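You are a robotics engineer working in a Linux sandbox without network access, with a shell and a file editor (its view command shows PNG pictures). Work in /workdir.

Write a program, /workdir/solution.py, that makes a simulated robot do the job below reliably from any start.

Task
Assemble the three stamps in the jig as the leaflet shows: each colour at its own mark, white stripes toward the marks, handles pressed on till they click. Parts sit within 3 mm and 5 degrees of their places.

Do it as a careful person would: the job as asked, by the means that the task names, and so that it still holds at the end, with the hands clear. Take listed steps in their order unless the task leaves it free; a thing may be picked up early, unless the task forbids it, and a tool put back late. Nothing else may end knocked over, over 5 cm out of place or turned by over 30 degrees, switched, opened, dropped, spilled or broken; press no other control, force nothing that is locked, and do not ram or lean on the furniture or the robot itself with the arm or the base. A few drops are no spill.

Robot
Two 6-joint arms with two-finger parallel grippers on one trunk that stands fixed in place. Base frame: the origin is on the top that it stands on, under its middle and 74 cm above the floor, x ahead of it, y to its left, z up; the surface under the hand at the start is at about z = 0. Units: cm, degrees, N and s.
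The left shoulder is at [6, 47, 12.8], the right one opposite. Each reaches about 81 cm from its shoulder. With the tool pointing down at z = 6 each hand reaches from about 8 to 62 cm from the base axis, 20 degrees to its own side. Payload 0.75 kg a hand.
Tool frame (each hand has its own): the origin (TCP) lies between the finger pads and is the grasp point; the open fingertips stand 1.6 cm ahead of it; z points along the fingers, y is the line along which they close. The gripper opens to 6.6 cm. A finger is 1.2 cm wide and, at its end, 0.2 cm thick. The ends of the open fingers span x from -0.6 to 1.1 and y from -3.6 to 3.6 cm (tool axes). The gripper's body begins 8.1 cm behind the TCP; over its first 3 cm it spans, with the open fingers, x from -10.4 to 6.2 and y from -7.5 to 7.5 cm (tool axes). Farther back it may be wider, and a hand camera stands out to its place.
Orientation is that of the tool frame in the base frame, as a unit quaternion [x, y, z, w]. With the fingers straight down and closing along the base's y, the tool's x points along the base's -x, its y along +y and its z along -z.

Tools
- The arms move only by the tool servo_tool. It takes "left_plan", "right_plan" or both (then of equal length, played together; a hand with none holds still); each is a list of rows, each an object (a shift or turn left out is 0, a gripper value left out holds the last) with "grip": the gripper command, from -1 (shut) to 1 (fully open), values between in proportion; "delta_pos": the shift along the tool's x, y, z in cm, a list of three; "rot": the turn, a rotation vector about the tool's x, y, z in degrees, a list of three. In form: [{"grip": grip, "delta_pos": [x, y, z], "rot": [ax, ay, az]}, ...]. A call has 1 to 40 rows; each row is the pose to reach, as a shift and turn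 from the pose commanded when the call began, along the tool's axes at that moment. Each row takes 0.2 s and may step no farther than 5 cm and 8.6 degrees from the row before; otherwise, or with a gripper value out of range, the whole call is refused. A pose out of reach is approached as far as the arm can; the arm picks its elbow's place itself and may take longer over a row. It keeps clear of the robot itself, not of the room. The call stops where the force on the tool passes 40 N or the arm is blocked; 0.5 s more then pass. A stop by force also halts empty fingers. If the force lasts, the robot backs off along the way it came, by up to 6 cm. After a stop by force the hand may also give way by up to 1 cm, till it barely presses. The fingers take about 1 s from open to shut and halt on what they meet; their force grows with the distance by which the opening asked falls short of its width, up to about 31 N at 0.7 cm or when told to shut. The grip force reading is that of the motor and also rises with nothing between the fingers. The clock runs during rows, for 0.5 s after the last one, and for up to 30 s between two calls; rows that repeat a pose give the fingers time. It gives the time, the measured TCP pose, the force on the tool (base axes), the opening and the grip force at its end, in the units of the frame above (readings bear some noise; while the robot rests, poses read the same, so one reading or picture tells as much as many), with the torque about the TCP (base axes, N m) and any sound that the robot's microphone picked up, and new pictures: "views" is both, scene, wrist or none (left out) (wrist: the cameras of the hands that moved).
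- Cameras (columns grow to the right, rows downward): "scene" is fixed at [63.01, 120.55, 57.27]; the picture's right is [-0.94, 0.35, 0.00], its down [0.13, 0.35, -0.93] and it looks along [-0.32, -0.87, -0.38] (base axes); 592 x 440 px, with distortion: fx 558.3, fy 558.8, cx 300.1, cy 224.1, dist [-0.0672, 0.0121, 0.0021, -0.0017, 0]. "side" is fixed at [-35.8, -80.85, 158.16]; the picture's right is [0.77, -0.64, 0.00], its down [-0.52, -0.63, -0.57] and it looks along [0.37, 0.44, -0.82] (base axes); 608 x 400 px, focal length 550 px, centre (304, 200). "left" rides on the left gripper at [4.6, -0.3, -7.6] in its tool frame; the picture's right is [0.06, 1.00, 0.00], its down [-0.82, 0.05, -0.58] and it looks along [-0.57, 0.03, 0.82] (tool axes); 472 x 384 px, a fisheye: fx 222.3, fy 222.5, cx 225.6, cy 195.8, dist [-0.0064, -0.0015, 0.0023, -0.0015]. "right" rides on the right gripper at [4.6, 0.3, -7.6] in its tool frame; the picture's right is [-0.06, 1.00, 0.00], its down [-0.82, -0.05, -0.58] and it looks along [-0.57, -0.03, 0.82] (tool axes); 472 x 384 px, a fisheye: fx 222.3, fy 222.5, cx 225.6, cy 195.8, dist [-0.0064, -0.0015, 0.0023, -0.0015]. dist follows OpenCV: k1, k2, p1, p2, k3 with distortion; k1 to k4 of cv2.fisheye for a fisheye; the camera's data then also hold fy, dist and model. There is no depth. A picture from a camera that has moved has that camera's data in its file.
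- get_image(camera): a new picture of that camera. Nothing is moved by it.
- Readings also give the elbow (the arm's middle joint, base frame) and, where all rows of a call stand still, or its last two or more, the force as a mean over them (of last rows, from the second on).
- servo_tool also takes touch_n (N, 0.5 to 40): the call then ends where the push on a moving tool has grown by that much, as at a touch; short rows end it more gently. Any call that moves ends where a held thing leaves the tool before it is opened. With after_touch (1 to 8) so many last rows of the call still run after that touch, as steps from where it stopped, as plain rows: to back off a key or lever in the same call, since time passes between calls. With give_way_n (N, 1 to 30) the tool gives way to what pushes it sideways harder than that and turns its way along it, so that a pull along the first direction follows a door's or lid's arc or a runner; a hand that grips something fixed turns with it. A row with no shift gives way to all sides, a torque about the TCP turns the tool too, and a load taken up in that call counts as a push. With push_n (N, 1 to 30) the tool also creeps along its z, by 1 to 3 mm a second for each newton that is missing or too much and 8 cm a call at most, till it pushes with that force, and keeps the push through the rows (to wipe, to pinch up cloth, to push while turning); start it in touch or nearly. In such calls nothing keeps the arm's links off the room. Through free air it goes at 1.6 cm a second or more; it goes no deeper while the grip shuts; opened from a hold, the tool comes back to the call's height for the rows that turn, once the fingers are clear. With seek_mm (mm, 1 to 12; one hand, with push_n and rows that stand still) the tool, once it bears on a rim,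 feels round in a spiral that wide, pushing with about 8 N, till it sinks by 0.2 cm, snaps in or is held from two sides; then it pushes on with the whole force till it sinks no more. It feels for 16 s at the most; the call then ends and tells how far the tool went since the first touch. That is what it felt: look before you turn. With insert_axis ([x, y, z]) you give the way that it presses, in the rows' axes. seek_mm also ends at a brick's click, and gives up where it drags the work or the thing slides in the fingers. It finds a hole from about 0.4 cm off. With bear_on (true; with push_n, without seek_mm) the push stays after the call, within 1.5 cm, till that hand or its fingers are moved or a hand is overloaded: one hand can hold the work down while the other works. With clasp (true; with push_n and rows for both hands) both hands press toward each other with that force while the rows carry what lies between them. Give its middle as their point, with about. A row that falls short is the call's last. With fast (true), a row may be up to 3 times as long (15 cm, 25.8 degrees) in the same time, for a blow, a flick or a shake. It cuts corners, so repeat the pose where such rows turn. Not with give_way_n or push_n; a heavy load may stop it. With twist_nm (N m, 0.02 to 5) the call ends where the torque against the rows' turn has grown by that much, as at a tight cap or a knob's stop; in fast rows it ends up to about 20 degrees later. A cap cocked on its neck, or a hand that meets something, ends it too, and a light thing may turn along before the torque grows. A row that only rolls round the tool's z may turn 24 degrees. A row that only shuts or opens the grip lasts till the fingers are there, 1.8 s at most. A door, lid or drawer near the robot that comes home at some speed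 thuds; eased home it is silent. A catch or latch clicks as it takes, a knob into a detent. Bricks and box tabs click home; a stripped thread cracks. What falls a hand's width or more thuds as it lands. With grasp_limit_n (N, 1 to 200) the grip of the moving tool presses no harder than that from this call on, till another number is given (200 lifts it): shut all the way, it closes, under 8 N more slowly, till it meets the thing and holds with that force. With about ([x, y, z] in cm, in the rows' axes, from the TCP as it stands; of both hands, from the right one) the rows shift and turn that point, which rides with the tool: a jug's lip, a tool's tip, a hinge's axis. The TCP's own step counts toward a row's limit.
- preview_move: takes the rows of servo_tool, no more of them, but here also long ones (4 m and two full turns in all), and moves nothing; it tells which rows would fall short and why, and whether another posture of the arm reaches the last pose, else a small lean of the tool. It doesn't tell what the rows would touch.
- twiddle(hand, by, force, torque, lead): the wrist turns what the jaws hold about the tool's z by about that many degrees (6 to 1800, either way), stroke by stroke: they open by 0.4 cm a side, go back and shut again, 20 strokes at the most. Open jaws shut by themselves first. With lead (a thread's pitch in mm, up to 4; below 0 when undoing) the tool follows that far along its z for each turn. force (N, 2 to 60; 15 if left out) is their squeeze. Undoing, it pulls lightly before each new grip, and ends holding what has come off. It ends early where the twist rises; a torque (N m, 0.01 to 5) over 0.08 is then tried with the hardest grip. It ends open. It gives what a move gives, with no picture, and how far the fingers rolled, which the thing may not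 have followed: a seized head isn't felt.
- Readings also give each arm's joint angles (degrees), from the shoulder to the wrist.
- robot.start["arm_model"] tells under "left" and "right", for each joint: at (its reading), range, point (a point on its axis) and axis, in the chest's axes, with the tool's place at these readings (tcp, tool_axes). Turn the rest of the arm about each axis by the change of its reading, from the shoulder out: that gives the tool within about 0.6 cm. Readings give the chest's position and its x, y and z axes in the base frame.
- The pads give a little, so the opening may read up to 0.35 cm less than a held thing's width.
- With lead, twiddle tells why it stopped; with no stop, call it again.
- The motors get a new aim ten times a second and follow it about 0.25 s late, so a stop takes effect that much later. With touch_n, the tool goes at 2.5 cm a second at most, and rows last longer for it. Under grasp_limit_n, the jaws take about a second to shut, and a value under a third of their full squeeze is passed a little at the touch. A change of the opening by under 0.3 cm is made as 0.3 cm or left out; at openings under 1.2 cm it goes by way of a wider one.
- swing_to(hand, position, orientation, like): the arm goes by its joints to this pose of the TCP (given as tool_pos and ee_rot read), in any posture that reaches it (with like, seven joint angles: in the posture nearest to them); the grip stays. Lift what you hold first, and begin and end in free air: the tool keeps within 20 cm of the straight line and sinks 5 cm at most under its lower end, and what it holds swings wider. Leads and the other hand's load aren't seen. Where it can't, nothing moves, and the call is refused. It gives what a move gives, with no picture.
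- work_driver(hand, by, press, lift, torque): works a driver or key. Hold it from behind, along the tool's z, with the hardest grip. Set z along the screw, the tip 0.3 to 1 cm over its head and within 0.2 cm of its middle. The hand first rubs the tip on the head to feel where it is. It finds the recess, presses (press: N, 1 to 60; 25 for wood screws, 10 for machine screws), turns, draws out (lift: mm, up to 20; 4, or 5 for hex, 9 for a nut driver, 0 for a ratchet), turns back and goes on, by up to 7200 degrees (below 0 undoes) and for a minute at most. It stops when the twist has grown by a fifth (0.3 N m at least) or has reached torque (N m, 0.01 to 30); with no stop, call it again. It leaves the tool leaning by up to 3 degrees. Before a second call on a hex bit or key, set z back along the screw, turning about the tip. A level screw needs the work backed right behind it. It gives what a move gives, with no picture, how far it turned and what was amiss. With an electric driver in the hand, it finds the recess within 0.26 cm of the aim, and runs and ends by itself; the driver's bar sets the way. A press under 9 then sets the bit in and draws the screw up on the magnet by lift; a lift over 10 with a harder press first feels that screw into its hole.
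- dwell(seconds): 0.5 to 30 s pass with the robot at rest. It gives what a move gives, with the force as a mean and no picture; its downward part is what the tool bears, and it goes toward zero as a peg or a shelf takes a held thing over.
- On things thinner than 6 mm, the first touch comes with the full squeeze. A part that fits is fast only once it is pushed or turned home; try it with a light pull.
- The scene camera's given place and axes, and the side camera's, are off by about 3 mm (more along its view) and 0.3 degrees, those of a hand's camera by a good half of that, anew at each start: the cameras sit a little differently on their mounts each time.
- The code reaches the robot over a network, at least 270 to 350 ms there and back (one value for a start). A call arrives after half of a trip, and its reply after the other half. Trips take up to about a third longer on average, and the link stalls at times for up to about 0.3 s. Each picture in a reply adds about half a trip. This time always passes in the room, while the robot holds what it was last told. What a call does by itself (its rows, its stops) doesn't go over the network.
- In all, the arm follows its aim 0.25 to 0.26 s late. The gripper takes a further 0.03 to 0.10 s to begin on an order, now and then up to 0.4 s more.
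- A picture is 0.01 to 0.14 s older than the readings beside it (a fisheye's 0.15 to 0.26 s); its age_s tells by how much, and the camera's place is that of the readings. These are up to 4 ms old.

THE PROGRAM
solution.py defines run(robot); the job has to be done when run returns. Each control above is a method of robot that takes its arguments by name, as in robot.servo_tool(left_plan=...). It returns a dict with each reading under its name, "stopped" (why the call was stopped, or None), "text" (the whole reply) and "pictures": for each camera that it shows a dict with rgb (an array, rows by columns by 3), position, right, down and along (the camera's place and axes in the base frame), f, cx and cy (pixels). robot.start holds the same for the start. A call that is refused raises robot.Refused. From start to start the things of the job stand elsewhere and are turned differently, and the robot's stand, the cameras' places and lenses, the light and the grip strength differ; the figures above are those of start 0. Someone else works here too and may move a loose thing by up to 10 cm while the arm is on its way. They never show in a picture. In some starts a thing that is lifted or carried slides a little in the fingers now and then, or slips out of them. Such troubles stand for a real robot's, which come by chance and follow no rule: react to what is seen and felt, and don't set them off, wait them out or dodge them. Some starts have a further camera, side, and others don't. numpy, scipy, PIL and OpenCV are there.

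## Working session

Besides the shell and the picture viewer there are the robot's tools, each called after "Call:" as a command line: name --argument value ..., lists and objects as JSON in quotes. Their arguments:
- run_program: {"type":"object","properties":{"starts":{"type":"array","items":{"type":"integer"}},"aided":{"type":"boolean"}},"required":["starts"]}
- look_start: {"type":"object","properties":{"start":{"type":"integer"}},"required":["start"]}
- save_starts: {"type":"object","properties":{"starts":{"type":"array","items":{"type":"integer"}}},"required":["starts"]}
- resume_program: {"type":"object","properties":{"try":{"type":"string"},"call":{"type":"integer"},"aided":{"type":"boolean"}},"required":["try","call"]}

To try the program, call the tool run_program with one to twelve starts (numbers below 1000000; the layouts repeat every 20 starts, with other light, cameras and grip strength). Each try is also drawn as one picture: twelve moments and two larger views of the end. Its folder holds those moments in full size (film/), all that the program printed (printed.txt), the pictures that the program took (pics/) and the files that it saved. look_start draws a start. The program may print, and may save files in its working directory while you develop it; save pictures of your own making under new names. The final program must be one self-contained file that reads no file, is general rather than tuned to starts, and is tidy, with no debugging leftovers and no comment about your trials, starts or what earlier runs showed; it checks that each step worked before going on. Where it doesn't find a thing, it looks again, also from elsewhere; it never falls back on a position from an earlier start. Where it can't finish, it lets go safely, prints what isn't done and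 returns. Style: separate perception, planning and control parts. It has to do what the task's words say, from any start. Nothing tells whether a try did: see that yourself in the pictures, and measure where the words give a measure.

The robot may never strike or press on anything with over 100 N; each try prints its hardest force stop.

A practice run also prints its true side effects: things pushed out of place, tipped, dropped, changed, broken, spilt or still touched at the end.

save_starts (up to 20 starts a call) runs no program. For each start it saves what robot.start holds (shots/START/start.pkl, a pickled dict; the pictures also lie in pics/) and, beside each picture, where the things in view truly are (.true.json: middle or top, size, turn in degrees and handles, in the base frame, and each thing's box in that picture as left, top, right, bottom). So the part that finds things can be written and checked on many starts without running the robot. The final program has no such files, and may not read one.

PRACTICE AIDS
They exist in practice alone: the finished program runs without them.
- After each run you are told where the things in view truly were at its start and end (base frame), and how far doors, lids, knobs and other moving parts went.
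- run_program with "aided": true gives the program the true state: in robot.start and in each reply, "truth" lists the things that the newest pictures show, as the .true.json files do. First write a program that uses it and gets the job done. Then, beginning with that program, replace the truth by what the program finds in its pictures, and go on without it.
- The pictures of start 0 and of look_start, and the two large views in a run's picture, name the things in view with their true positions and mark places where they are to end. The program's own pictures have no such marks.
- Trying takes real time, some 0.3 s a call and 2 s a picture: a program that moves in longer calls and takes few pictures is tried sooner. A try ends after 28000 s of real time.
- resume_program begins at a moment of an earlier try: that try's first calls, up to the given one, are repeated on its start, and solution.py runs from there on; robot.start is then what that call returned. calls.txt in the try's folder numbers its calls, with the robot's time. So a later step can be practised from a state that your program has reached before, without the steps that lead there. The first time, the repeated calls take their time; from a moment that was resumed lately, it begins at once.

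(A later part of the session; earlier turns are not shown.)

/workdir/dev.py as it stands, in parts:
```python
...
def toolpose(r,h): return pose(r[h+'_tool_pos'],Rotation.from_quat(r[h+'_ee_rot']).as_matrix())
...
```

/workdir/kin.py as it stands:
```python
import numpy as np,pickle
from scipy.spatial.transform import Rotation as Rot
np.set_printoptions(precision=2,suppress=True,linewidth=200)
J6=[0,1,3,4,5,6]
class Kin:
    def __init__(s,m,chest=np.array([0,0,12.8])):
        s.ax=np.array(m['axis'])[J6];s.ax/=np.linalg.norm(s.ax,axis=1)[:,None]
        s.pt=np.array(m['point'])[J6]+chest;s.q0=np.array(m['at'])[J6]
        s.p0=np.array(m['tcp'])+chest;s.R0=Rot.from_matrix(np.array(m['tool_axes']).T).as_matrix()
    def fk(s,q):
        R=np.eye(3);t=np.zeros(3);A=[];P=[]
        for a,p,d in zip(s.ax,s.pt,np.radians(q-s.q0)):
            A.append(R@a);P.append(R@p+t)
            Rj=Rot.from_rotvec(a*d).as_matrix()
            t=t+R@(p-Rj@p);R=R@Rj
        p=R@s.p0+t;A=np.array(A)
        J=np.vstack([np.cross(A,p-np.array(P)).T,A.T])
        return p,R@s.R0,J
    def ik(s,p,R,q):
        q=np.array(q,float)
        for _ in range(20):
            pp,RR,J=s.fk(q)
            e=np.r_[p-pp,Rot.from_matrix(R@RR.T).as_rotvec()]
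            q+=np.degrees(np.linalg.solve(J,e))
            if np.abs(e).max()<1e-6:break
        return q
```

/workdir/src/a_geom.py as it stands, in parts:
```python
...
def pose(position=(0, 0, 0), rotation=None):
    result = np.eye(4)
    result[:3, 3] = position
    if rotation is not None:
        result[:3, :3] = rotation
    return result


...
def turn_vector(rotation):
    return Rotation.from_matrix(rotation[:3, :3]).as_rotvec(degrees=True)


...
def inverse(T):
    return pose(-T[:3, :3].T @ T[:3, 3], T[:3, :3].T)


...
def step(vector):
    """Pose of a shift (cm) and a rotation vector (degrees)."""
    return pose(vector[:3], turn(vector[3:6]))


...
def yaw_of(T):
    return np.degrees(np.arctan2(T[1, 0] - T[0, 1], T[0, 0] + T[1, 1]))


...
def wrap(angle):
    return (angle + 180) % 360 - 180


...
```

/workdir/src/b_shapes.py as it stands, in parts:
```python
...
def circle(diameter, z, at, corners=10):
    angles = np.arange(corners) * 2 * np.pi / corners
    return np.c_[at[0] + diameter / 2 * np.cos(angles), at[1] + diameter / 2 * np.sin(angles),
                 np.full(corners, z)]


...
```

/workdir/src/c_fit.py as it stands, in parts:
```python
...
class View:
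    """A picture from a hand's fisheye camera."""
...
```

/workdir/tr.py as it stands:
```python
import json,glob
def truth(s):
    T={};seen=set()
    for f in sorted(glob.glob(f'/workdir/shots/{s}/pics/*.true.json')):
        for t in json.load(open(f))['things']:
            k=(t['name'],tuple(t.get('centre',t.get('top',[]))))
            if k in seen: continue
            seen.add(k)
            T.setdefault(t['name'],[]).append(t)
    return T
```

View /workdir/start0/pics/000_scene.png

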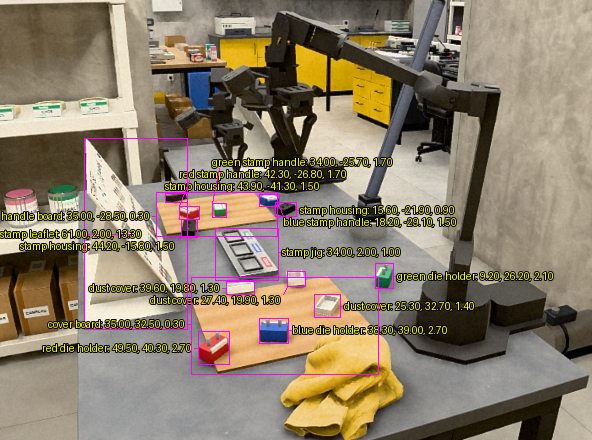

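```bash
cd /workdir && cat dump.py mont.py && python dump.py runs/005_start3/log.pkl 1 0 0 472 384 3 0 1 2 3 4 5; ls v; python - <<'E'
import pickle,json
s=pickle.load(open('shots/3/start.pkl','rb'))
print(s.keys()); print(s['text'][:1500]); print(s['arm_model'])
print(json.load(open('shots/3/pics/000_scene.true.json'))['things'][:14])
E
```

```text
import pickle,sys,cv2,numpy as np
L=pickle.load(open(sys.argv[1],'rb'));sc=float(sys.argv[2]);x0,y0,x1,y1=map(int,sys.argv[3:7]);cols=int(sys.argv[7])
ims=[]
for i in sys.argv[8:]:
    r=L[int(i)];im=r['pictures'][r['hand']]['rgb'][:,:,::-1]
    ims.append(cv2.resize(im[y0:y1,x0:x1][::-1,::-1],None,fx=sc,fy=sc,interpolation=cv2.INTER_CUBIC))
while len(ims)%cols: ims.append(ims[0]*0)
cv2.imwrite('v/a.png',np.vstack([np.hstack(ims[i:i+cols]) for i in range(0,len(ims),cols)]))
import sys,cv2,numpy as np
def mont(files,out,cols=2,scale=1.0):
    ims=[cv2.imread(f) for f in files]
    ims=[cv2.resize(i,None,fx=scale,fy=scale,interpolation=cv2.INTER_CUBIC) for i in ims]
    h=max(i.shape[0] for i in ims); w=max(i.shape[1] for i in ims)
    rows=(len(ims)+cols-1)//cols
    M=np.zeros((rows*h,cols*w,3),np.uint8)
    for k,i in enumerate(ims):
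        y,x=(k//cols)*h,(k%cols)*w
        M[y:y+i.shape[0],x:x+i.shape[1]]=i
        cv2.putText(M,files[k].split('/')[-1][:-4],(x+4,y+14),0,0.45,(0,255,255),1)
    cv2.imwrite(out,M)
if __name__=='__main__':
    mont(sys.argv[4:],sys.argv[1],int(sys.argv[2]),float(sys.argv[3]))
a.png
b.png
dict_keys(['stopped', 'text', 't', 'left_tool_pos', 'left_ee_rot', 'left_ft_force', 'left_ft_torque', 'left_finger_gap', 'left_grip_force', 'left_joint angles', 'left_elbow', 'right_tool_pos', 'right_ee_rot', 'right_ft_force', 'right_ft_torque', 'right_finger_gap', 'right_grip_force', 'right_joint angles', 'right_elbow', 'chest position', 'chest axes', 'pictures', 'arm_model'])
t: 0.0
left_tool_pos: [33.2, 11.84, 24.93]
left_ee_rot: [0.003, 1.0, 0.006, -0.005]
left_ft_force: [0.4, 0.1, 0.2]
left_ft_torque: [-0.08, -0.04, 0.02]
left_finger_gap: 6.6
left_grip_force: 0.0
left_joint angles: [52.3, 18.8, 0.0, 60.4, 0.0, 101.7, 51.9]
left_elbow: [15.4, 34.91, 39.3]
right_tool_pos: [35.79, -21.48, 21.4]
right_ee_rot: [-0.003, 1.0, -0.003, -0.005]
right_ft_force: [1.0, 0.5, -0.3]
right_ft_torque: [0.02, 0.0, 0.0]
right_finger_gap: 6.6
right_grip_force: 0.0
right_joint angles: [40.6, 6.8, 0.0, 84.2, 0.1, 89.8, 40.2]
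right_elbow: [13.2, -40.8, 41.9]
chest position: [-0.0, -0.01, 12.8]
chest axes: [[1.0, 0.0, 0.0], [0.0, 1.0, 0.0], [0.0, 0.0, 1.0]]
{'left': {'at': [52.27, 18.82, 0.0, 60.39, 0.03, 101.74, 51.92], 'range': [[-175.0, 175.0], [-104.0, 70.0], [0.0, 0.0], [2.0, 178.0], [-175.0, 175.0], [-105.0, 126.0], [-175.0, 175.0]], 'point': [[6.0, 47.0, -4.8], [6.0, 47.0, 0.0], [6.0, 47.0, 0.0], [15.37, 34.89, 26.48], [27.39, 19.35, 30.23], [33.4, 11.58, 32.1], [33.29, 11.72, 21.63]], 'axis': [[0.0, 0.0, -1.0], [0.7909, 0.612, 0.0], [0.0, 0.0, 0.0], [0.7909, 0.612, 0.0], [-0.6011, 0.7769, -0.1873], [0.791, 0.6119, -0.0006], [0.0106, -0.0127, 0.9999]], 'slides': [False, False, False, False, False, False, False], 'tcp': [33.2, 11.84, 12.13], 'tool_axes': [[-0.9999, 0.0053, 0.0099], [0.0055, 0.9999, 0.0127], [-0.0098, 0.0127, -0.9999]]}, 'right': {'at': [40.58, 6.8, 0.0, 84.16, 0.06, 89.79, 40.25], 'range': [[-175.0, 175.0], [-104.0, 70.0], [0.0, 0.0], [2.0, 178.0], [-175.0, 175.0], [-105.0, 126.0], [-175.0, 175.0]], 'point': [[6.0, -47.0, -4.8], [6.0, -47.0, 0.0], [6.0, -47.0, 0.0], [13.19, -40.84, 29.09], [28.38, -27.83, 28.75], [35.97, -21.33, 28.58], [35.86, -21.41, 18.11]], 'axis': [[0.0, 0.0, 1.0], [-0.6505, 0.7595, 0.0], [0.0, 0.0, 0.0], [-0.6505, 0.7595, 0.0], [0.7594, 0.6504, -0.0168], [-0.6505, 0.7595, 0.001], [-0.0106, -0.0077, -0.9999]], 'slides': [False, False, False, False, False, False, False], 'tcp': [35.77, -21.48, 8.61], 'tool_axes': [[-0.9999, -0.0049, 0.0098], [-0.005, 1.0, -0.0076], [-0.0098, -0.0077, -0.9999]]}}
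[{'name': 'dust cover', 'centre': [7.7, 18.5, 0.8], 'size': [5.6, 3.4, 1.5], 'yaw': -40.0, 'tilt': 0, 'foot_top_z': [0.0, 1.5], 'box': [278, 343, 304, 376]}, {'name': 'red die holder', 'centre': [38.0, 21.1, 2.7], 'size': [4.9, 2.7, 4.1], 'yaw': -158.0, 'tilt': 0, 'foot_top_z': [0.6, 4.7], 'box': [145, 270, 177, 298]}, {'name': 'stamp housing', 'centre': [26.8, -27.6, 1.5], 'size': [5.6, 3.4, 1.8], 'yaw': 7.0, 'tilt': 0, 'foot_top_z': [0.6, 2.4], 'box': [360, 211, 390, 230]}, {'name': 'dust cover', 'centre': [35.5, 11.9, 1.4], 'size': [5.6, 3.4, 1.5], 'yaw': -133.0, 'tilt': 0, 'foot_top_z': [0.6, 2.1], 'box': [194, 266, 226, 283]}, {'name': 'blue die holder', 'centre': [28.8, 19.3, 2.7], 'size': [4.9, 2.7, 4.1], 'yaw': -80.0, 'tilt': 0, 'foot_top_z': [0.6, 4.7], 'box': [184, 283, 216, 316]}, {'name': 'stamp housing', 'centre': [35.8, -31.4, 1.5], 'size': [5.6, 3.4, 1.8], 'yaw': 45.0, 'tilt': 0, 'foot_top_z': [0.6, 2.4], 'box': [342, 198, 367, 211]}, {'name': 'dust cover', 'centre': [45.9, 19.9, 1.4], 'size': [5.6, 3.4, 1.5], 'yaw': -109.0, 'tilt': 0, 'foot_top_z': [0.6, 2.1], 'box': [134, 260, 161, 281]}, {'name': 'green die holder', 'centre': [16.0, 31.8, 2.1], 'size': [4.9, 2.7, 4.1], 'yaw': -70.0, 'tilt': 0, 'foot_top_z': [0.0, 4.1], 'box': [166, 352, 202, 394]}, {'name': 'stamp housing', 'centre': [34.2, -40.1, 1.5], 'size': [5.6, 3.4, 1.8], 'yaw': -129.0, 'tilt': 0, 'foot_top_z': [0.6, 2.4], 'box': [369, 189, 395, 202]}, {'name': 'red stamp handle', 'centre': [50.8, -50.7, 1.4], 'size': [5.6, 3.2, 2.2], 'yaw': 177.0, 'tilt': 6, 'foot_top_z': [0.0, 2.8], 'box': [346, 163, 366, 176]}, {'name': 'blue stamp handle', 'centre': [21.1, -46.9, 1.7], 'size': [5.6, 3.2, 2.2], 'yaw': 172.0, 'tilt': 0, 'foot_top_z': [0.6, 2.8], 'box': [430, 193, 437, 205]}, {'name': 'green stamp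 handle', 'centre': [33.4, -48.5, 1.7], 'size': [5.6, 3.2, 2.2], 'yaw': 21.0, 'tilt': 0, 'foot_top_z': [0.6, 2.8], 'box': [391, 179, 416, 194]}, {'name': 'stamp jig', 'centre': [34.0, -8.0, 1.0], 'size': [25.6, 8.8, 1.9], 'yaw': -90.0, 'tilt': 0, 'foot_top_z': [0.0, 1.9], 'box': [230, 216, 346, 275]}, {'name': 'cover board', 'centre': [35.0, 22.5, 0.3], 'size': [25.0, 30.0, 0.6], 'yaw': -90.0, 'tilt': 0, 'foot_top_z': [0.0, 0.6], 'box': [60, 249, 275, 373]}]
```

View /workdir/v/a.png

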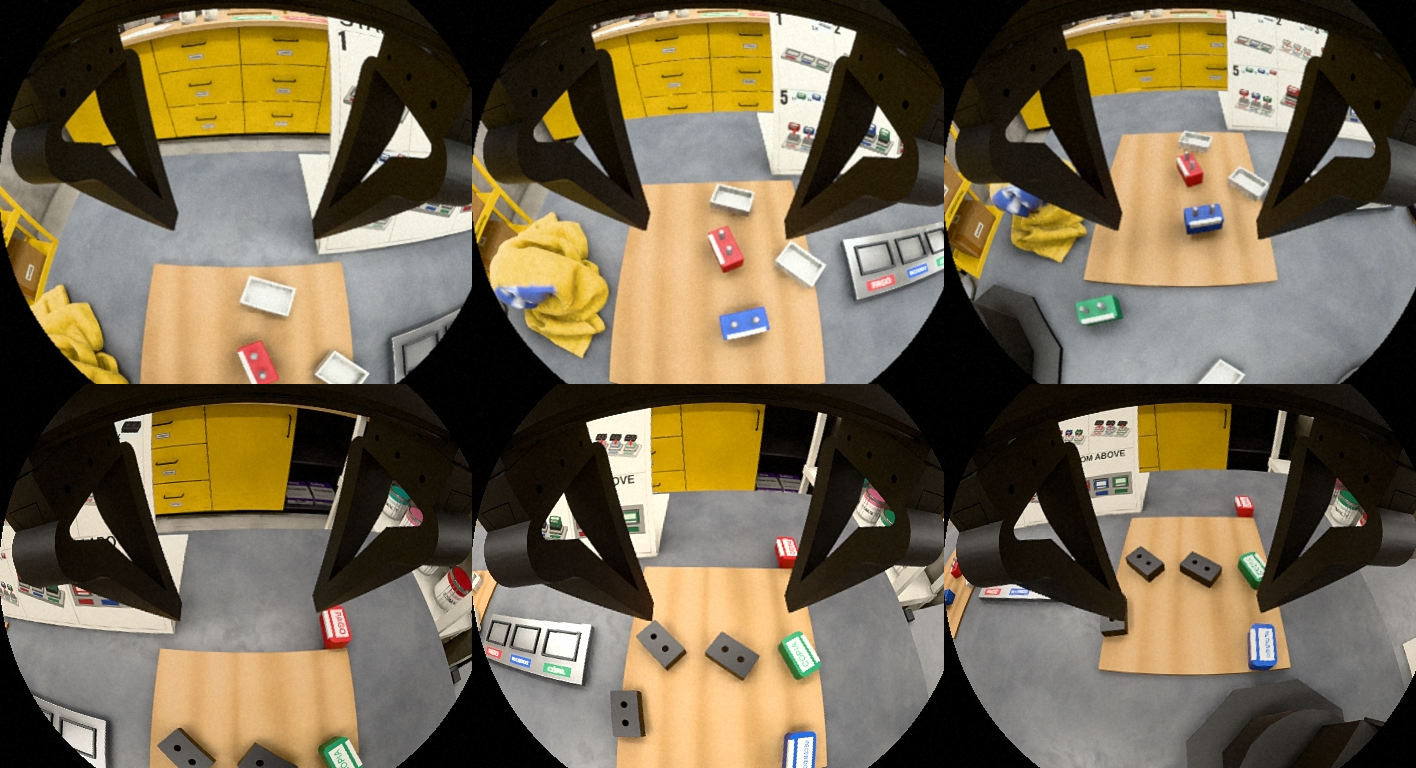

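```bash
cd /workdir && cat > lay.py <<'E'
from tr import truth
import numpy as np,cv2
ims=[]
for s in range(20):
    T=truth(s);im=np.full((300,560,3),60,np.uint8)
    P=lambda p:(int(280-p[1]*4),int(295-p[0]*4))
    for n,l in T.items():
        for t in l:
            if 'centre' not in t or 'size' not in t: continue
            c=t['centre'];L,W=t['size'][:2];a=np.radians(t.get('yaw',0));u=np.array([np.cos(a),np.sin(a)]);v=np.array([-u[1],u[0]])
            pts=np.array([P(c[:2]+i*L/2*u+j*W/2*v) for i,j in((1,1),(1,-1),(-1,-1),(-1,1))])
            col=(255,255,255) if 'dust' in n else (0,0,0) if 'housing' in n else (0,0,255) if 'red' in n else (0,255,0) if 'green' in n else (255,100,0) if 'blue' in n else None
            if col: cv2.fillPoly(im,[pts],col)
            else: cv2.polylines(im,[pts],True,(0,200,255))
            if col and t['tilt']>2: cv2.putText(im,str(t['tilt']),P(c),0,.4,(0,255,255))
    for y in(47,-47): cv2.circle(im,P((6,y)),36,(200,200,200))
    cv2.putText(im,str(s),(5,20),0,.6,(255,255,255));ims.append(im)
    if s<3: print({n:(l[0].get('centre'),l[0].get('size'),l[0].get('yaw')) for n,l in T.items() if not any(k in n for k in('dust','housing','die','stamp handle'))})
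cv2.imwrite('v/a.png',cv2.resize(np.vstack([np.hstack(ims[i:i+4]) for i in range(0,20,4)]),None,fx=.85,fy=.85,interpolation=cv2.INTER_AREA))
E
python lay.py
```

```text
{'stamp jig': ([34.0, 2.0, 1.0], [25.6, 8.8, 1.9], -90.0), 'stamp leaflet': ([61.0, 2.0, 13.3], [42.0, 19.3, 26.5], -90.0), 'handle board': ([35.0, -28.5, 0.3], [25.0, 30.0, 0.6], -90.0), 'cover board': ([35.0, 32.5, 0.3], [25.0, 30.0, 0.6], -90.0)}
{'stamp jig': ([34.0, -8.0, 1.0], [25.6, 8.8, 1.9], -90.0), 'cover board': ([35.0, 22.5, 0.3], [25.0, 30.0, 0.6], -90.0), 'stamp leaflet': ([61.0, -8.0, 13.3], [42.0, 19.3, 26.5], -90.0), 'handle board': ([35.0, -38.5, 0.3], [25.0, 30.0, 0.6], -90.0)}
{'stamp jig': ([34.0, 2.0, 1.0], [25.6, 8.8, 1.9], -90.0), 'stamp leaflet': ([61.1, -9.0, 13.3], [42.0, 19.3, 26.5], -90.0), 'cover board': ([33.9, 31.1, 0.3], [25.0, 30.0, 0.6], -91.0), 'handle board': ([35.0, -28.5, 0.3], [25.0, 30.0, 0.6], -90.0)}
```

View /workdir/v/a.png

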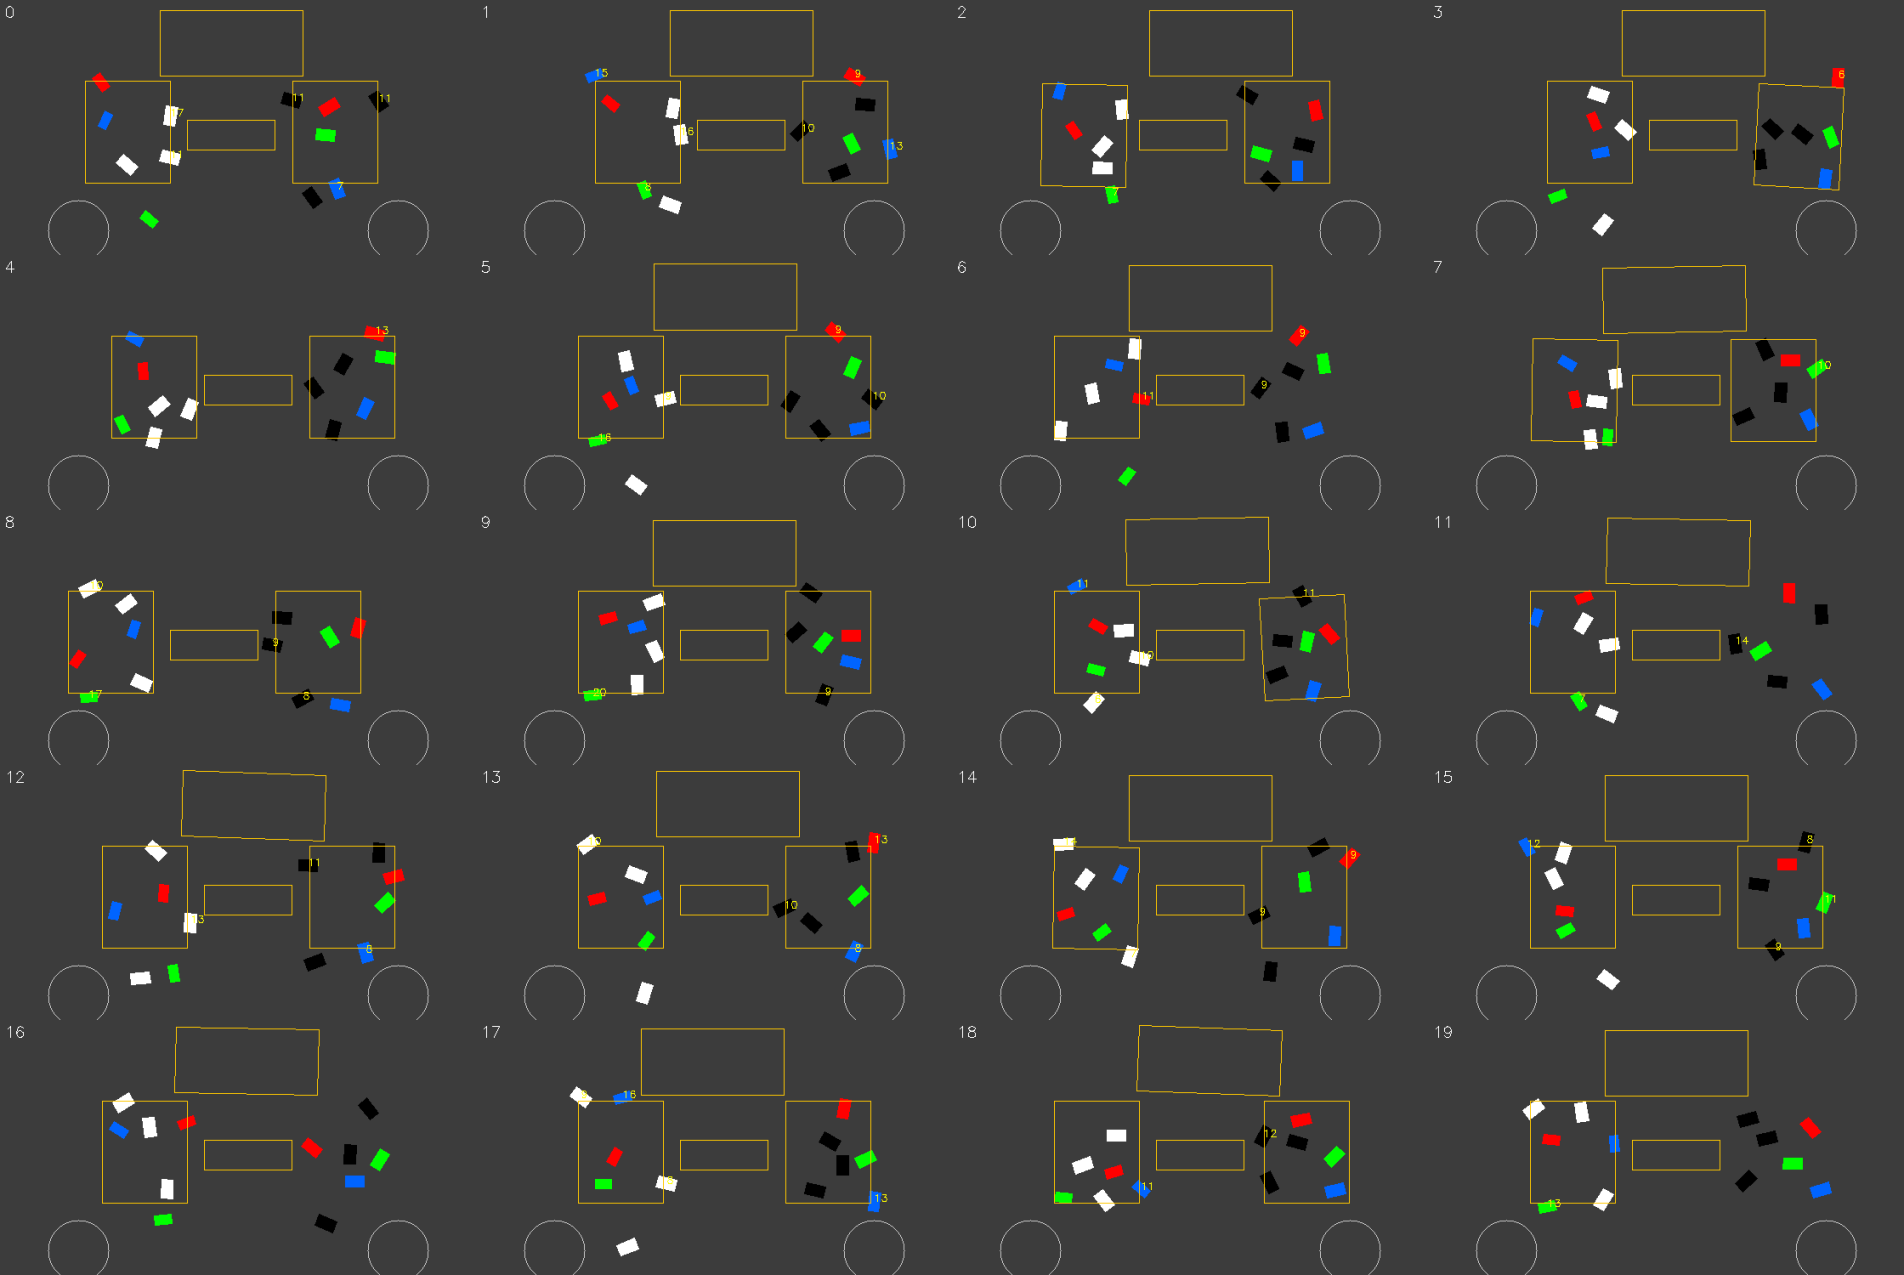

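```bash
cd /workdir && python - <<'E'
import pickle
for s in (0,3,4):
    L=pickle.load(open(f'runs/005_start{s}/log.pkl','rb'))
    print(s,[(i,r['hand'][0],(r.get('thing') or {}).get('name','')[:10] if isinstance(r.get('thing'),dict) else r.get('thing')) for i,r in enumerate(L) if r.get('pictures')][:40])
E
python dump.py runs/005_start0/log.pkl 1 0 0 472 384 3 0 1 2 3 4 5; cat cal_parts2.py | head -40
```

```text
0 [(0, 'l', None), (1, 'l', None), (2, 'l', None), (3, 'r', None), (4, 'r', None), (5, 'r', None), (6, 'l', None), (7, 'l', None), (8, 'l', None), (9, 'l', None), (10, 'l', None), (11, 'l', None), (12, 'l', 'dust cover'), (13, 'l', 'dust cover'), (14, 'l', 'dust cover'), (15, 'l', 'dust cover'), (16, 'l', 'dust cover'), (17, 'l', 'dust cover'), (18, 'l', 'dust cover'), (19, 'l', 'blue die h'), (20, 'l', 'blue die h'), (21, 'l', 'blue die h'), (22, 'l', 'green die '), (23, 'l', 'green die '), (24, 'l', 'green die '), (25, 'l', 'green die '), (26, 'r', None), (27, 'r', None), (28, 'r', None), (29, 'r', None), (30, 'r', None), (31, 'r', None), (32, 'r', 'stamp hous'), (33, 'r', 'stamp hous'), (34, 'r', 'stamp hous'), (35, 'r', 'stamp hous'), (36, 'r', 'stamp hous'), (37, 'r', 'stamp hous'), (38, 'r', 'stamp hous'), (39, 'r', 'stamp hous')]
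3 [(0, 'l', None), (1, 'l', None), (2, 'l', None), (3, 'r', None), (4, 'r', None), (5, 'r', None), (6, 'l', None), (7, 'l', None), (8, 'l', None), (9, 'l', None), (10, 'l', None), (11, 'l', None), (12, 'l', 'dust cover'), (13, 'l', 'dust cover'), (14, 'l', 'dust cover'), (15, 'l', 'dust cover'), (16, 'l', 'red die ho'), (17, 'l', 'red die ho'), (18, 'l', 'red die ho'), (19, 'l', 'red die ho'), (20, 'l', 'dust cover'), (21, 'l', 'dust cover'), (22, 'l', 'dust cover'), (23, 'l', 'blue die h'), (24, 'l', 'blue die h'), (25, 'l', 'blue die h'), (26, 'l', 'blue die h'), (27, 'r', None), (28, 'r', None), (29, 'r', None), (30, 'r', None), (31, 'r', None), (32, 'r', None), (33, 'r', 'stamp hous'), (34, 'r', 'stamp hous'), (35, 'r', 'stamp hous'), (36, 'r', 'stamp hous'), (37, 'r', 'stamp hous'), (38, 'r', 'stamp hous'), (39, 'r', 'stamp hous')]
4 [(0, 'l', None), (1, 'l', None), (2, 'l', None), (3, 'r', None), (4, 'r', None), (5, 'r', None), (6, 'l', None), (7, 'l', None), (8, 'l', None), (9, 'l', None), (10, 'l', None), (11, 'l', None), (12, 'l', 'dust cover'), (13, 'l', 'dust cover'), (14, 'l', 'dust cover'), (15, 'l', 'dust cover'), (16, 'l', 'red die ho'), (17, 'l', 'red die ho'), (18, 'l', 'red die ho'), (19, 'l', 'red die ho'), (20, 'l', 'dust cover'), (21, 'l', 'dust cover'), (22, 'l', 'dust cover'), (23, 'l', 'dust cover'), (24, 'l', 'green die '), (25, 'l', 'green die '), (26, 'l', 'green die '), (27, 'l', 'green die '), (28, 'r', None), (29, 'r', None), (30, 'r', None), (31, 'r', None), (32, 'r', None), (33, 'r', None), (34, 'r', 'stamp hous'), (35, 'r', 'stamp hous'), (36, 'r', 'stamp hous'), (37, 'r', 'stamp hous'), (38, 'r', 'stamp hous'), (39, 'r', 'stamp hous')]
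exec(open('/workdir/cal_jig.py').read().split("if __name__")[0])
items=pickle.load(open('items.pkl','rb'));ims=[]
for k,free in dict(cover=['W','H','t'],die=['W','H','top','py','pd','pd2','sx','sw','sl','s0','s1'],housing=['W','H','py','hd'],handle=['W','H','r','lx','lw','ll','sx','sw','sl','s0','s1']).items():
    print(k,len(items[k]))
    calibrate(k,items[k],free,4,5.)
    it=sorted(items[k],key=lambda i:norm(i[1][:3,3]))
    for j in (0,3,len(it)*2//3,len(it)-3):
        v,T,oth,col=it[j][:4];ims.append(draw(v,build(k,DIM[k],col),T,oth,3,(140,130)))
sheet(ims,4)
```

View /workdir/v/a.png

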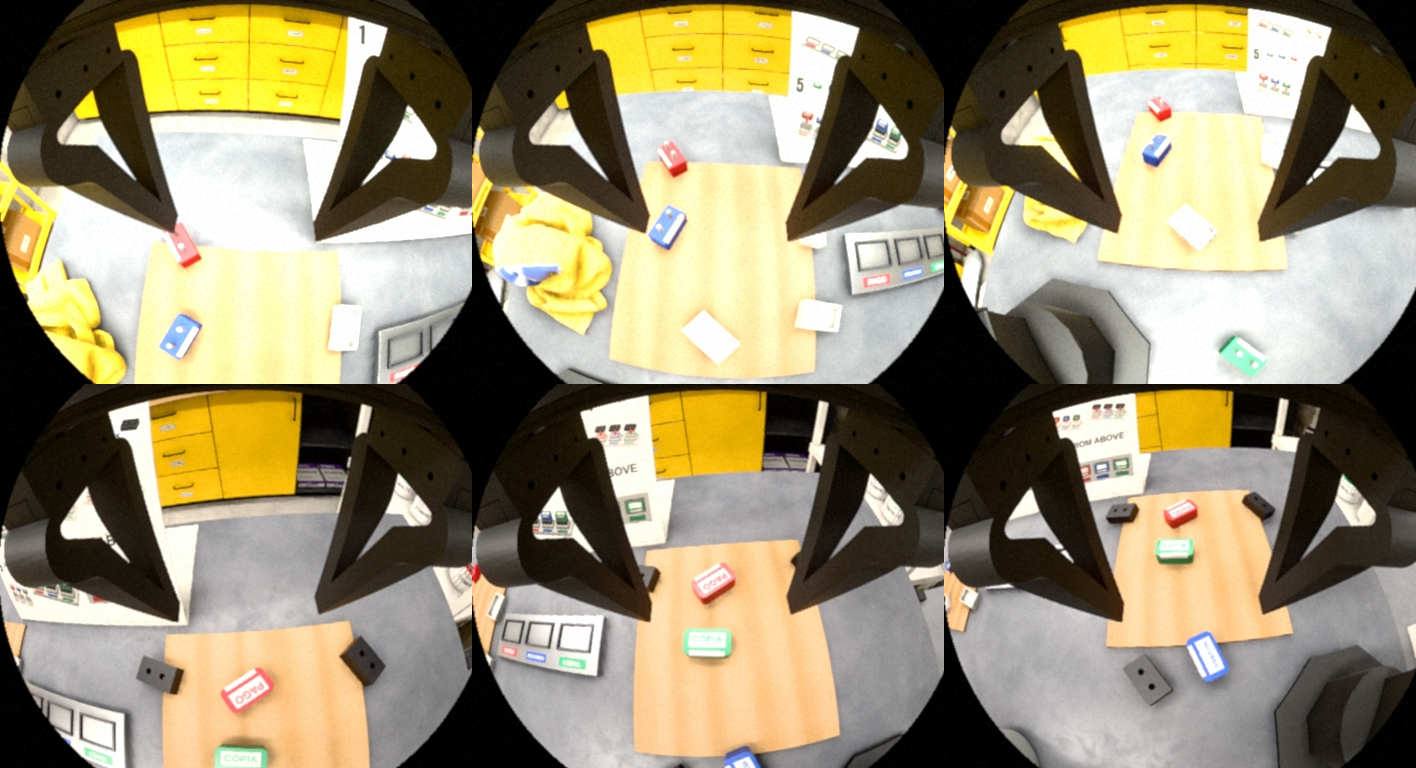

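```bash
cd /workdir && python - <<'E'
import pickle,cv2,numpy as np
ims=[]
for s,idx in ((0,(12,13,14,15,16,17,18)),(3,(12,14,15)),(4,(13,15))):
    L=pickle.load(open(f'runs/005_start{s}/log.pkl','rb'))
    for i in idx:
        r=L[i];ims.append(r['pictures']['left']['rgb'][::-1,::-1,::-1][114:384,56:436]);print(s,i,r['left_tool_pos'])
cv2.imwrite('v/a.png',np.vstack([np.hstack(ims[i:i+4]) for i in range(0,12,4)]))
E
```

```text
0 12 [24.53, 31.47, 5.92]
0 13 [26.57, 31.58, 6.01]
0 14 [26.34, 33.56, 6.02]
0 15 [38.12, 19.93, 6.38]
0 16 [39.51, 18.24, 6.39]
0 17 [40.86, 19.72, 6.31]
0 18 [40.05, 21.14, 6.32]
3 12 [6.86, 19.29, 5.32]
3 14 [9.06, 17.35, 5.32]
3 15 [8.83, 19.47, 5.29]
4 13 [19.85, 23.13, 5.87]
4 15 [20.49, 25.98, 5.98]
```

View /workdir/v/a.png

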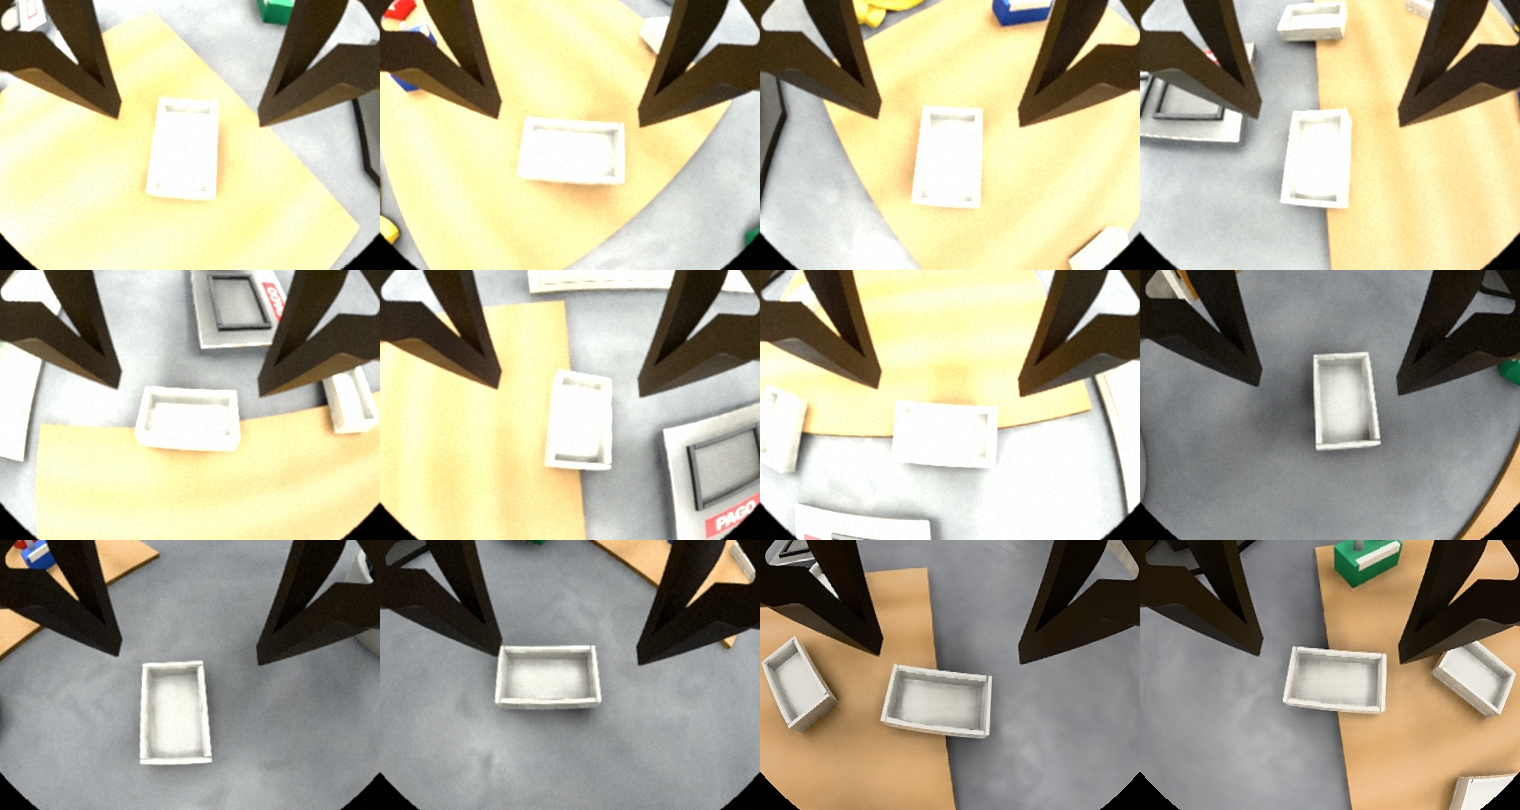

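```bash
cd /workdir && cat > an4.py <<'E'
exec(open('dev.py').read())
from kin import Kin,J6
from scipy.optimize import least_squares
for s in (5,0):
    L=pickle.load(open(f'runs/004_start{s}/log.pkl','rb'));TR=pickle.load(open(f'true{s}.pkl','rb'))
    st=pickle.load(open(f'shots/{s}/start.pkl','rb'))
    for h in ('left','right'):
        k=Kin(st['arm_model'][h]);D=[]
        for i,(Tc,sup) in TR.items():
            r=L[i]
            if r['hand']!=h or not(i<13 or 105<i<119): continue
            v=View(r['pictures'][h]);X=inverse(toolpose(r,h))@v.pose;Tt=Tc@inverse(X);Tr=toolpose(r,h)
            q=np.array(r[h+'_joint angles'])[J6];D.append((q,Tt,Tr,X,Tc))
            print(s,h[0],i,Tr[:3,3],'yaw %.0f'%wrap(yaw_of(Tr@step([0,0,0,0,180,0]))),'dp',Tt[:3,3]-Tr[:3,3],'dr',turn_vector(Tt[:3,:3]@Tr[:3,:3].T),'%.2f'%sup)
        def res(x):
            o=[]
            for q,Tt,Tr,X,Tc in D:
                p0,R0,_=k.fk(q);p,R,_=k.fk(q+x[:6]);T=pose(p,R)@inverse(pose(p0,R0))@Tr@step(x[6:12])
                o+=list(np.r_[(T[:3,3]-Tt[:3,3])*4,turn_vector(T[:3,:3]@Tt[:3,:3].T)])
            return np.r_[o,x[:6]*.05,x[6:9]*3,x[9:]*1]
        f=least_squares(res,np.zeros(12));print('  fit',f.x,'rms',np.sqrt((f.fun[:-12].reshape(-1,6)**2).mean(0))/[4,4,4,1,1,1])
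E
python an4.py
```

```text
5 l 1 [34.04  5.14 20.12] yaw -0 dp [ 0.07  0.23 -0.17] dr [ 0.43 -0.52 -1.75] 0.93
5 l 2 [36.07  4.99 14.46] yaw 0 dp [ 0.14  0.23 -0.19] dr [ 0.42 -0.43 -1.75] 0.92
5 l 3 [36.04  5.02  9.54] yaw 0 dp [ 0.21  0.22 -0.23] dr [ 0.41 -0.26 -1.75] 0.91
5 l 4 [37.8   5.12  6.17] yaw 0 dp [ 0.27  0.23 -0.23] dr [ 0.36  0.27 -1.75] 0.91
5 l 5 [36.2   5.04  6.98] yaw 40 dp [ 0.11  0.39 -0.24] dr [ 0.55  0.08 -1.73] 0.94
5 l 6 [34.09  5.09  6.06] yaw 90 dp [-0.17  0.42 -0.24] dr [ 0.6   0.57 -1.65] 0.96
5 l 7 [34.01  5.15  6.12] yaw -40 dp [ 0.27  0.   -0.25] dr [ 0.14 -0.   -1.71] 0.95
5 l 8 [33.96  5.1   6.16] yaw -90 dp [ 0.05 -0.22 -0.28] dr [ 0.09  0.16 -1.64] 0.91
5 l 9 [35.97  4.94  8.12] yaw -0 dp [ 0.25  0.23 -0.3 ] dr [-0.14  0.39 -1.81] 0.91
5 l 10 [33.94  4.96  7.  ] yaw 0 dp [ 0.34  0.25 -0.17] dr [ 0.86  0.03 -1.57] 0.86
5 l 11 [33.97  5.07  5.1 ] yaw -0 dp [ 0.29  0.23 -0.23] dr [ 0.43  0.18 -1.73] 0.92
5 l 107 [33.88  5.1   4.92] yaw 0 dp [ 0.28  0.22 -0.26] dr [ 0.44  0.2  -1.74] 0.92
5 l 108 [34.13  5.04  5.38] yaw 1 dp [ 0.27  0.24 -0.25] dr [ 0.45  0.1  -1.73] 0.92
5 l 110 [32.63  4.89  4.07] yaw -0 dp [ 0.29  0.21 -0.27] dr [ 0.44  0.03 -1.74] 0.86
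5 l 112 [34.53  4.95  5.66] yaw 0 dp [ 0.29  0.26 -0.23] dr [ 0.53  0.16 -1.73] 0.92
5 l 114 [33.68  5.11  5.86] yaw 2 dp [ 0.27  0.23 -0.23] dr [ 0.45  0.32 -1.71] 0.92
5 l 116 [34.98  5.84  4.65] yaw 1 dp [ 0.26  0.23 -0.25] dr [ 0.38  0.11 -1.73] 0.91
5 l 118 [33.66  4.46  6.13] yaw -0 dp [ 0.31  0.27 -0.3 ] dr [ 0.51 -0.12 -1.8 ] 0.93
  fit [-0.06  0.21 -0.13  0.04  0.41 -1.79 -0.27  0.13  0.12 -0.06 -0.27  0.01] rms [0.06 0.02 0.03 0.05 0.23 0.04]
  fit [0. 0. 0. 0. 0. 0. 0. 0. 0. 0. 0. 0.] rms [nan nan nan nan nan nan]
0 l 1 [33.88 10.17 19.8 ] yaw 0 dp [0.29 0.73 0.44] dr [ 0.85  1.74 -0.37] 0.86
0 l 2 [36.01  9.93 14.35] yaw 0 dp [0.19 0.73 0.34] dr [ 0.59  1.33 -0.18] 0.79
0 l 3 [36.07  9.87  9.44] yaw 0 dp [0.23 0.74 0.36] dr [ 0.71  1.58 -0.  ] 0.81
0 l 4 [37.79 10.19  6.03] yaw 0 dp [0.32 0.69 0.35] dr [0.8  2.32 0.06] 0.84
0 l 5 [36.19 10.07  7.03] yaw 40 dp [0.41 0.68 0.33] dr [1.39 2.7  0.1 ] 0.92
0 l 6 [34.08 10.13  6.14] yaw 90 dp [0.37 0.81 0.4 ] dr [1.28 3.18 0.14] 0.84
0 l 7 [34.08 10.16  6.25] yaw -40 dp [0.37 0.76 0.25] dr [0.   2.77 0.07] 0.73
0 l 8 [34.08 10.14  6.3 ] yaw -90 dp [0.22 0.7  0.38] dr [0.57 2.02 0.19] 0.87
0 l 9 [35.93 10.1   8.  ] yaw -0 dp [0.31 0.62 0.54] dr [ 0.33  1.88 -0.23] 0.81
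0 l 10 [34.09 10.09  7.28] yaw 0 dp [0.39 0.86 0.09] dr [1.04 1.99 0.51] 0.75
0 l 11 [34.   10.04  4.99] yaw -0 dp [0.35 0.71 0.34] dr [0.83 2.18 0.13] 0.84
0 l 107 [33.95 10.22  4.78] yaw 0 dp [0.34 0.72 0.33] dr [0.87 2.1  0.1 ] 0.88
0 l 108 [34.09 10.29  4.81] yaw 0 dp [0.35 0.72 0.33] dr [0.84 2.23 0.14] 0.85
0 l 110 [32.63  9.87  4.26] yaw -0 dp [0.36 0.69 0.3 ] dr [0.83 2.   0.06] 0.81
0 l 112 [34.63  9.89  5.5 ] yaw 0 dp [0.34 0.75 0.34] dr [0.92 1.87 0.09] 0.84
0 l 114 [33.67 10.11  5.88] yaw 2 dp [0.34 0.71 0.32] dr [0.79 2.22 0.12] 0.87
0 l 116 [34.86 10.73  4.92] yaw 1 dp [0.29 0.68 0.35] dr [0.71 1.98 0.08] 0.82
0 l 118 [33.67  9.47  6.11] yaw -1 dp [0.41 0.75 0.31] dr [0.69 2.46 0.01] 0.77
  fit [-1.52  0.4  -1.06  1.57  2.7  -1.93 -0.02 -0.06 -0.12 -0.16 -0.39  0.  ] rms [0.04 0.04 0.04 0.27 0.38 0.14]
  fit [0. 0. 0. 0. 0. 0. 0. 0. 0. 0. 0. 0.] rms [nan nan nan nan nan nan]/workdir/an4.py:21: RuntimeWarning: Mean of empty slice.
  f=least_squares(res,np.zeros(12));print('  fit',f.x,'rms',np.sqrt((f.fun[:-12].reshape(-1,6)**2).mean(0))/[4,4,4,1,1,1])
numpy/_core/_methods.py:136: RuntimeWarning: invalid value encountered in divide
  ret = um.true_divide(
```

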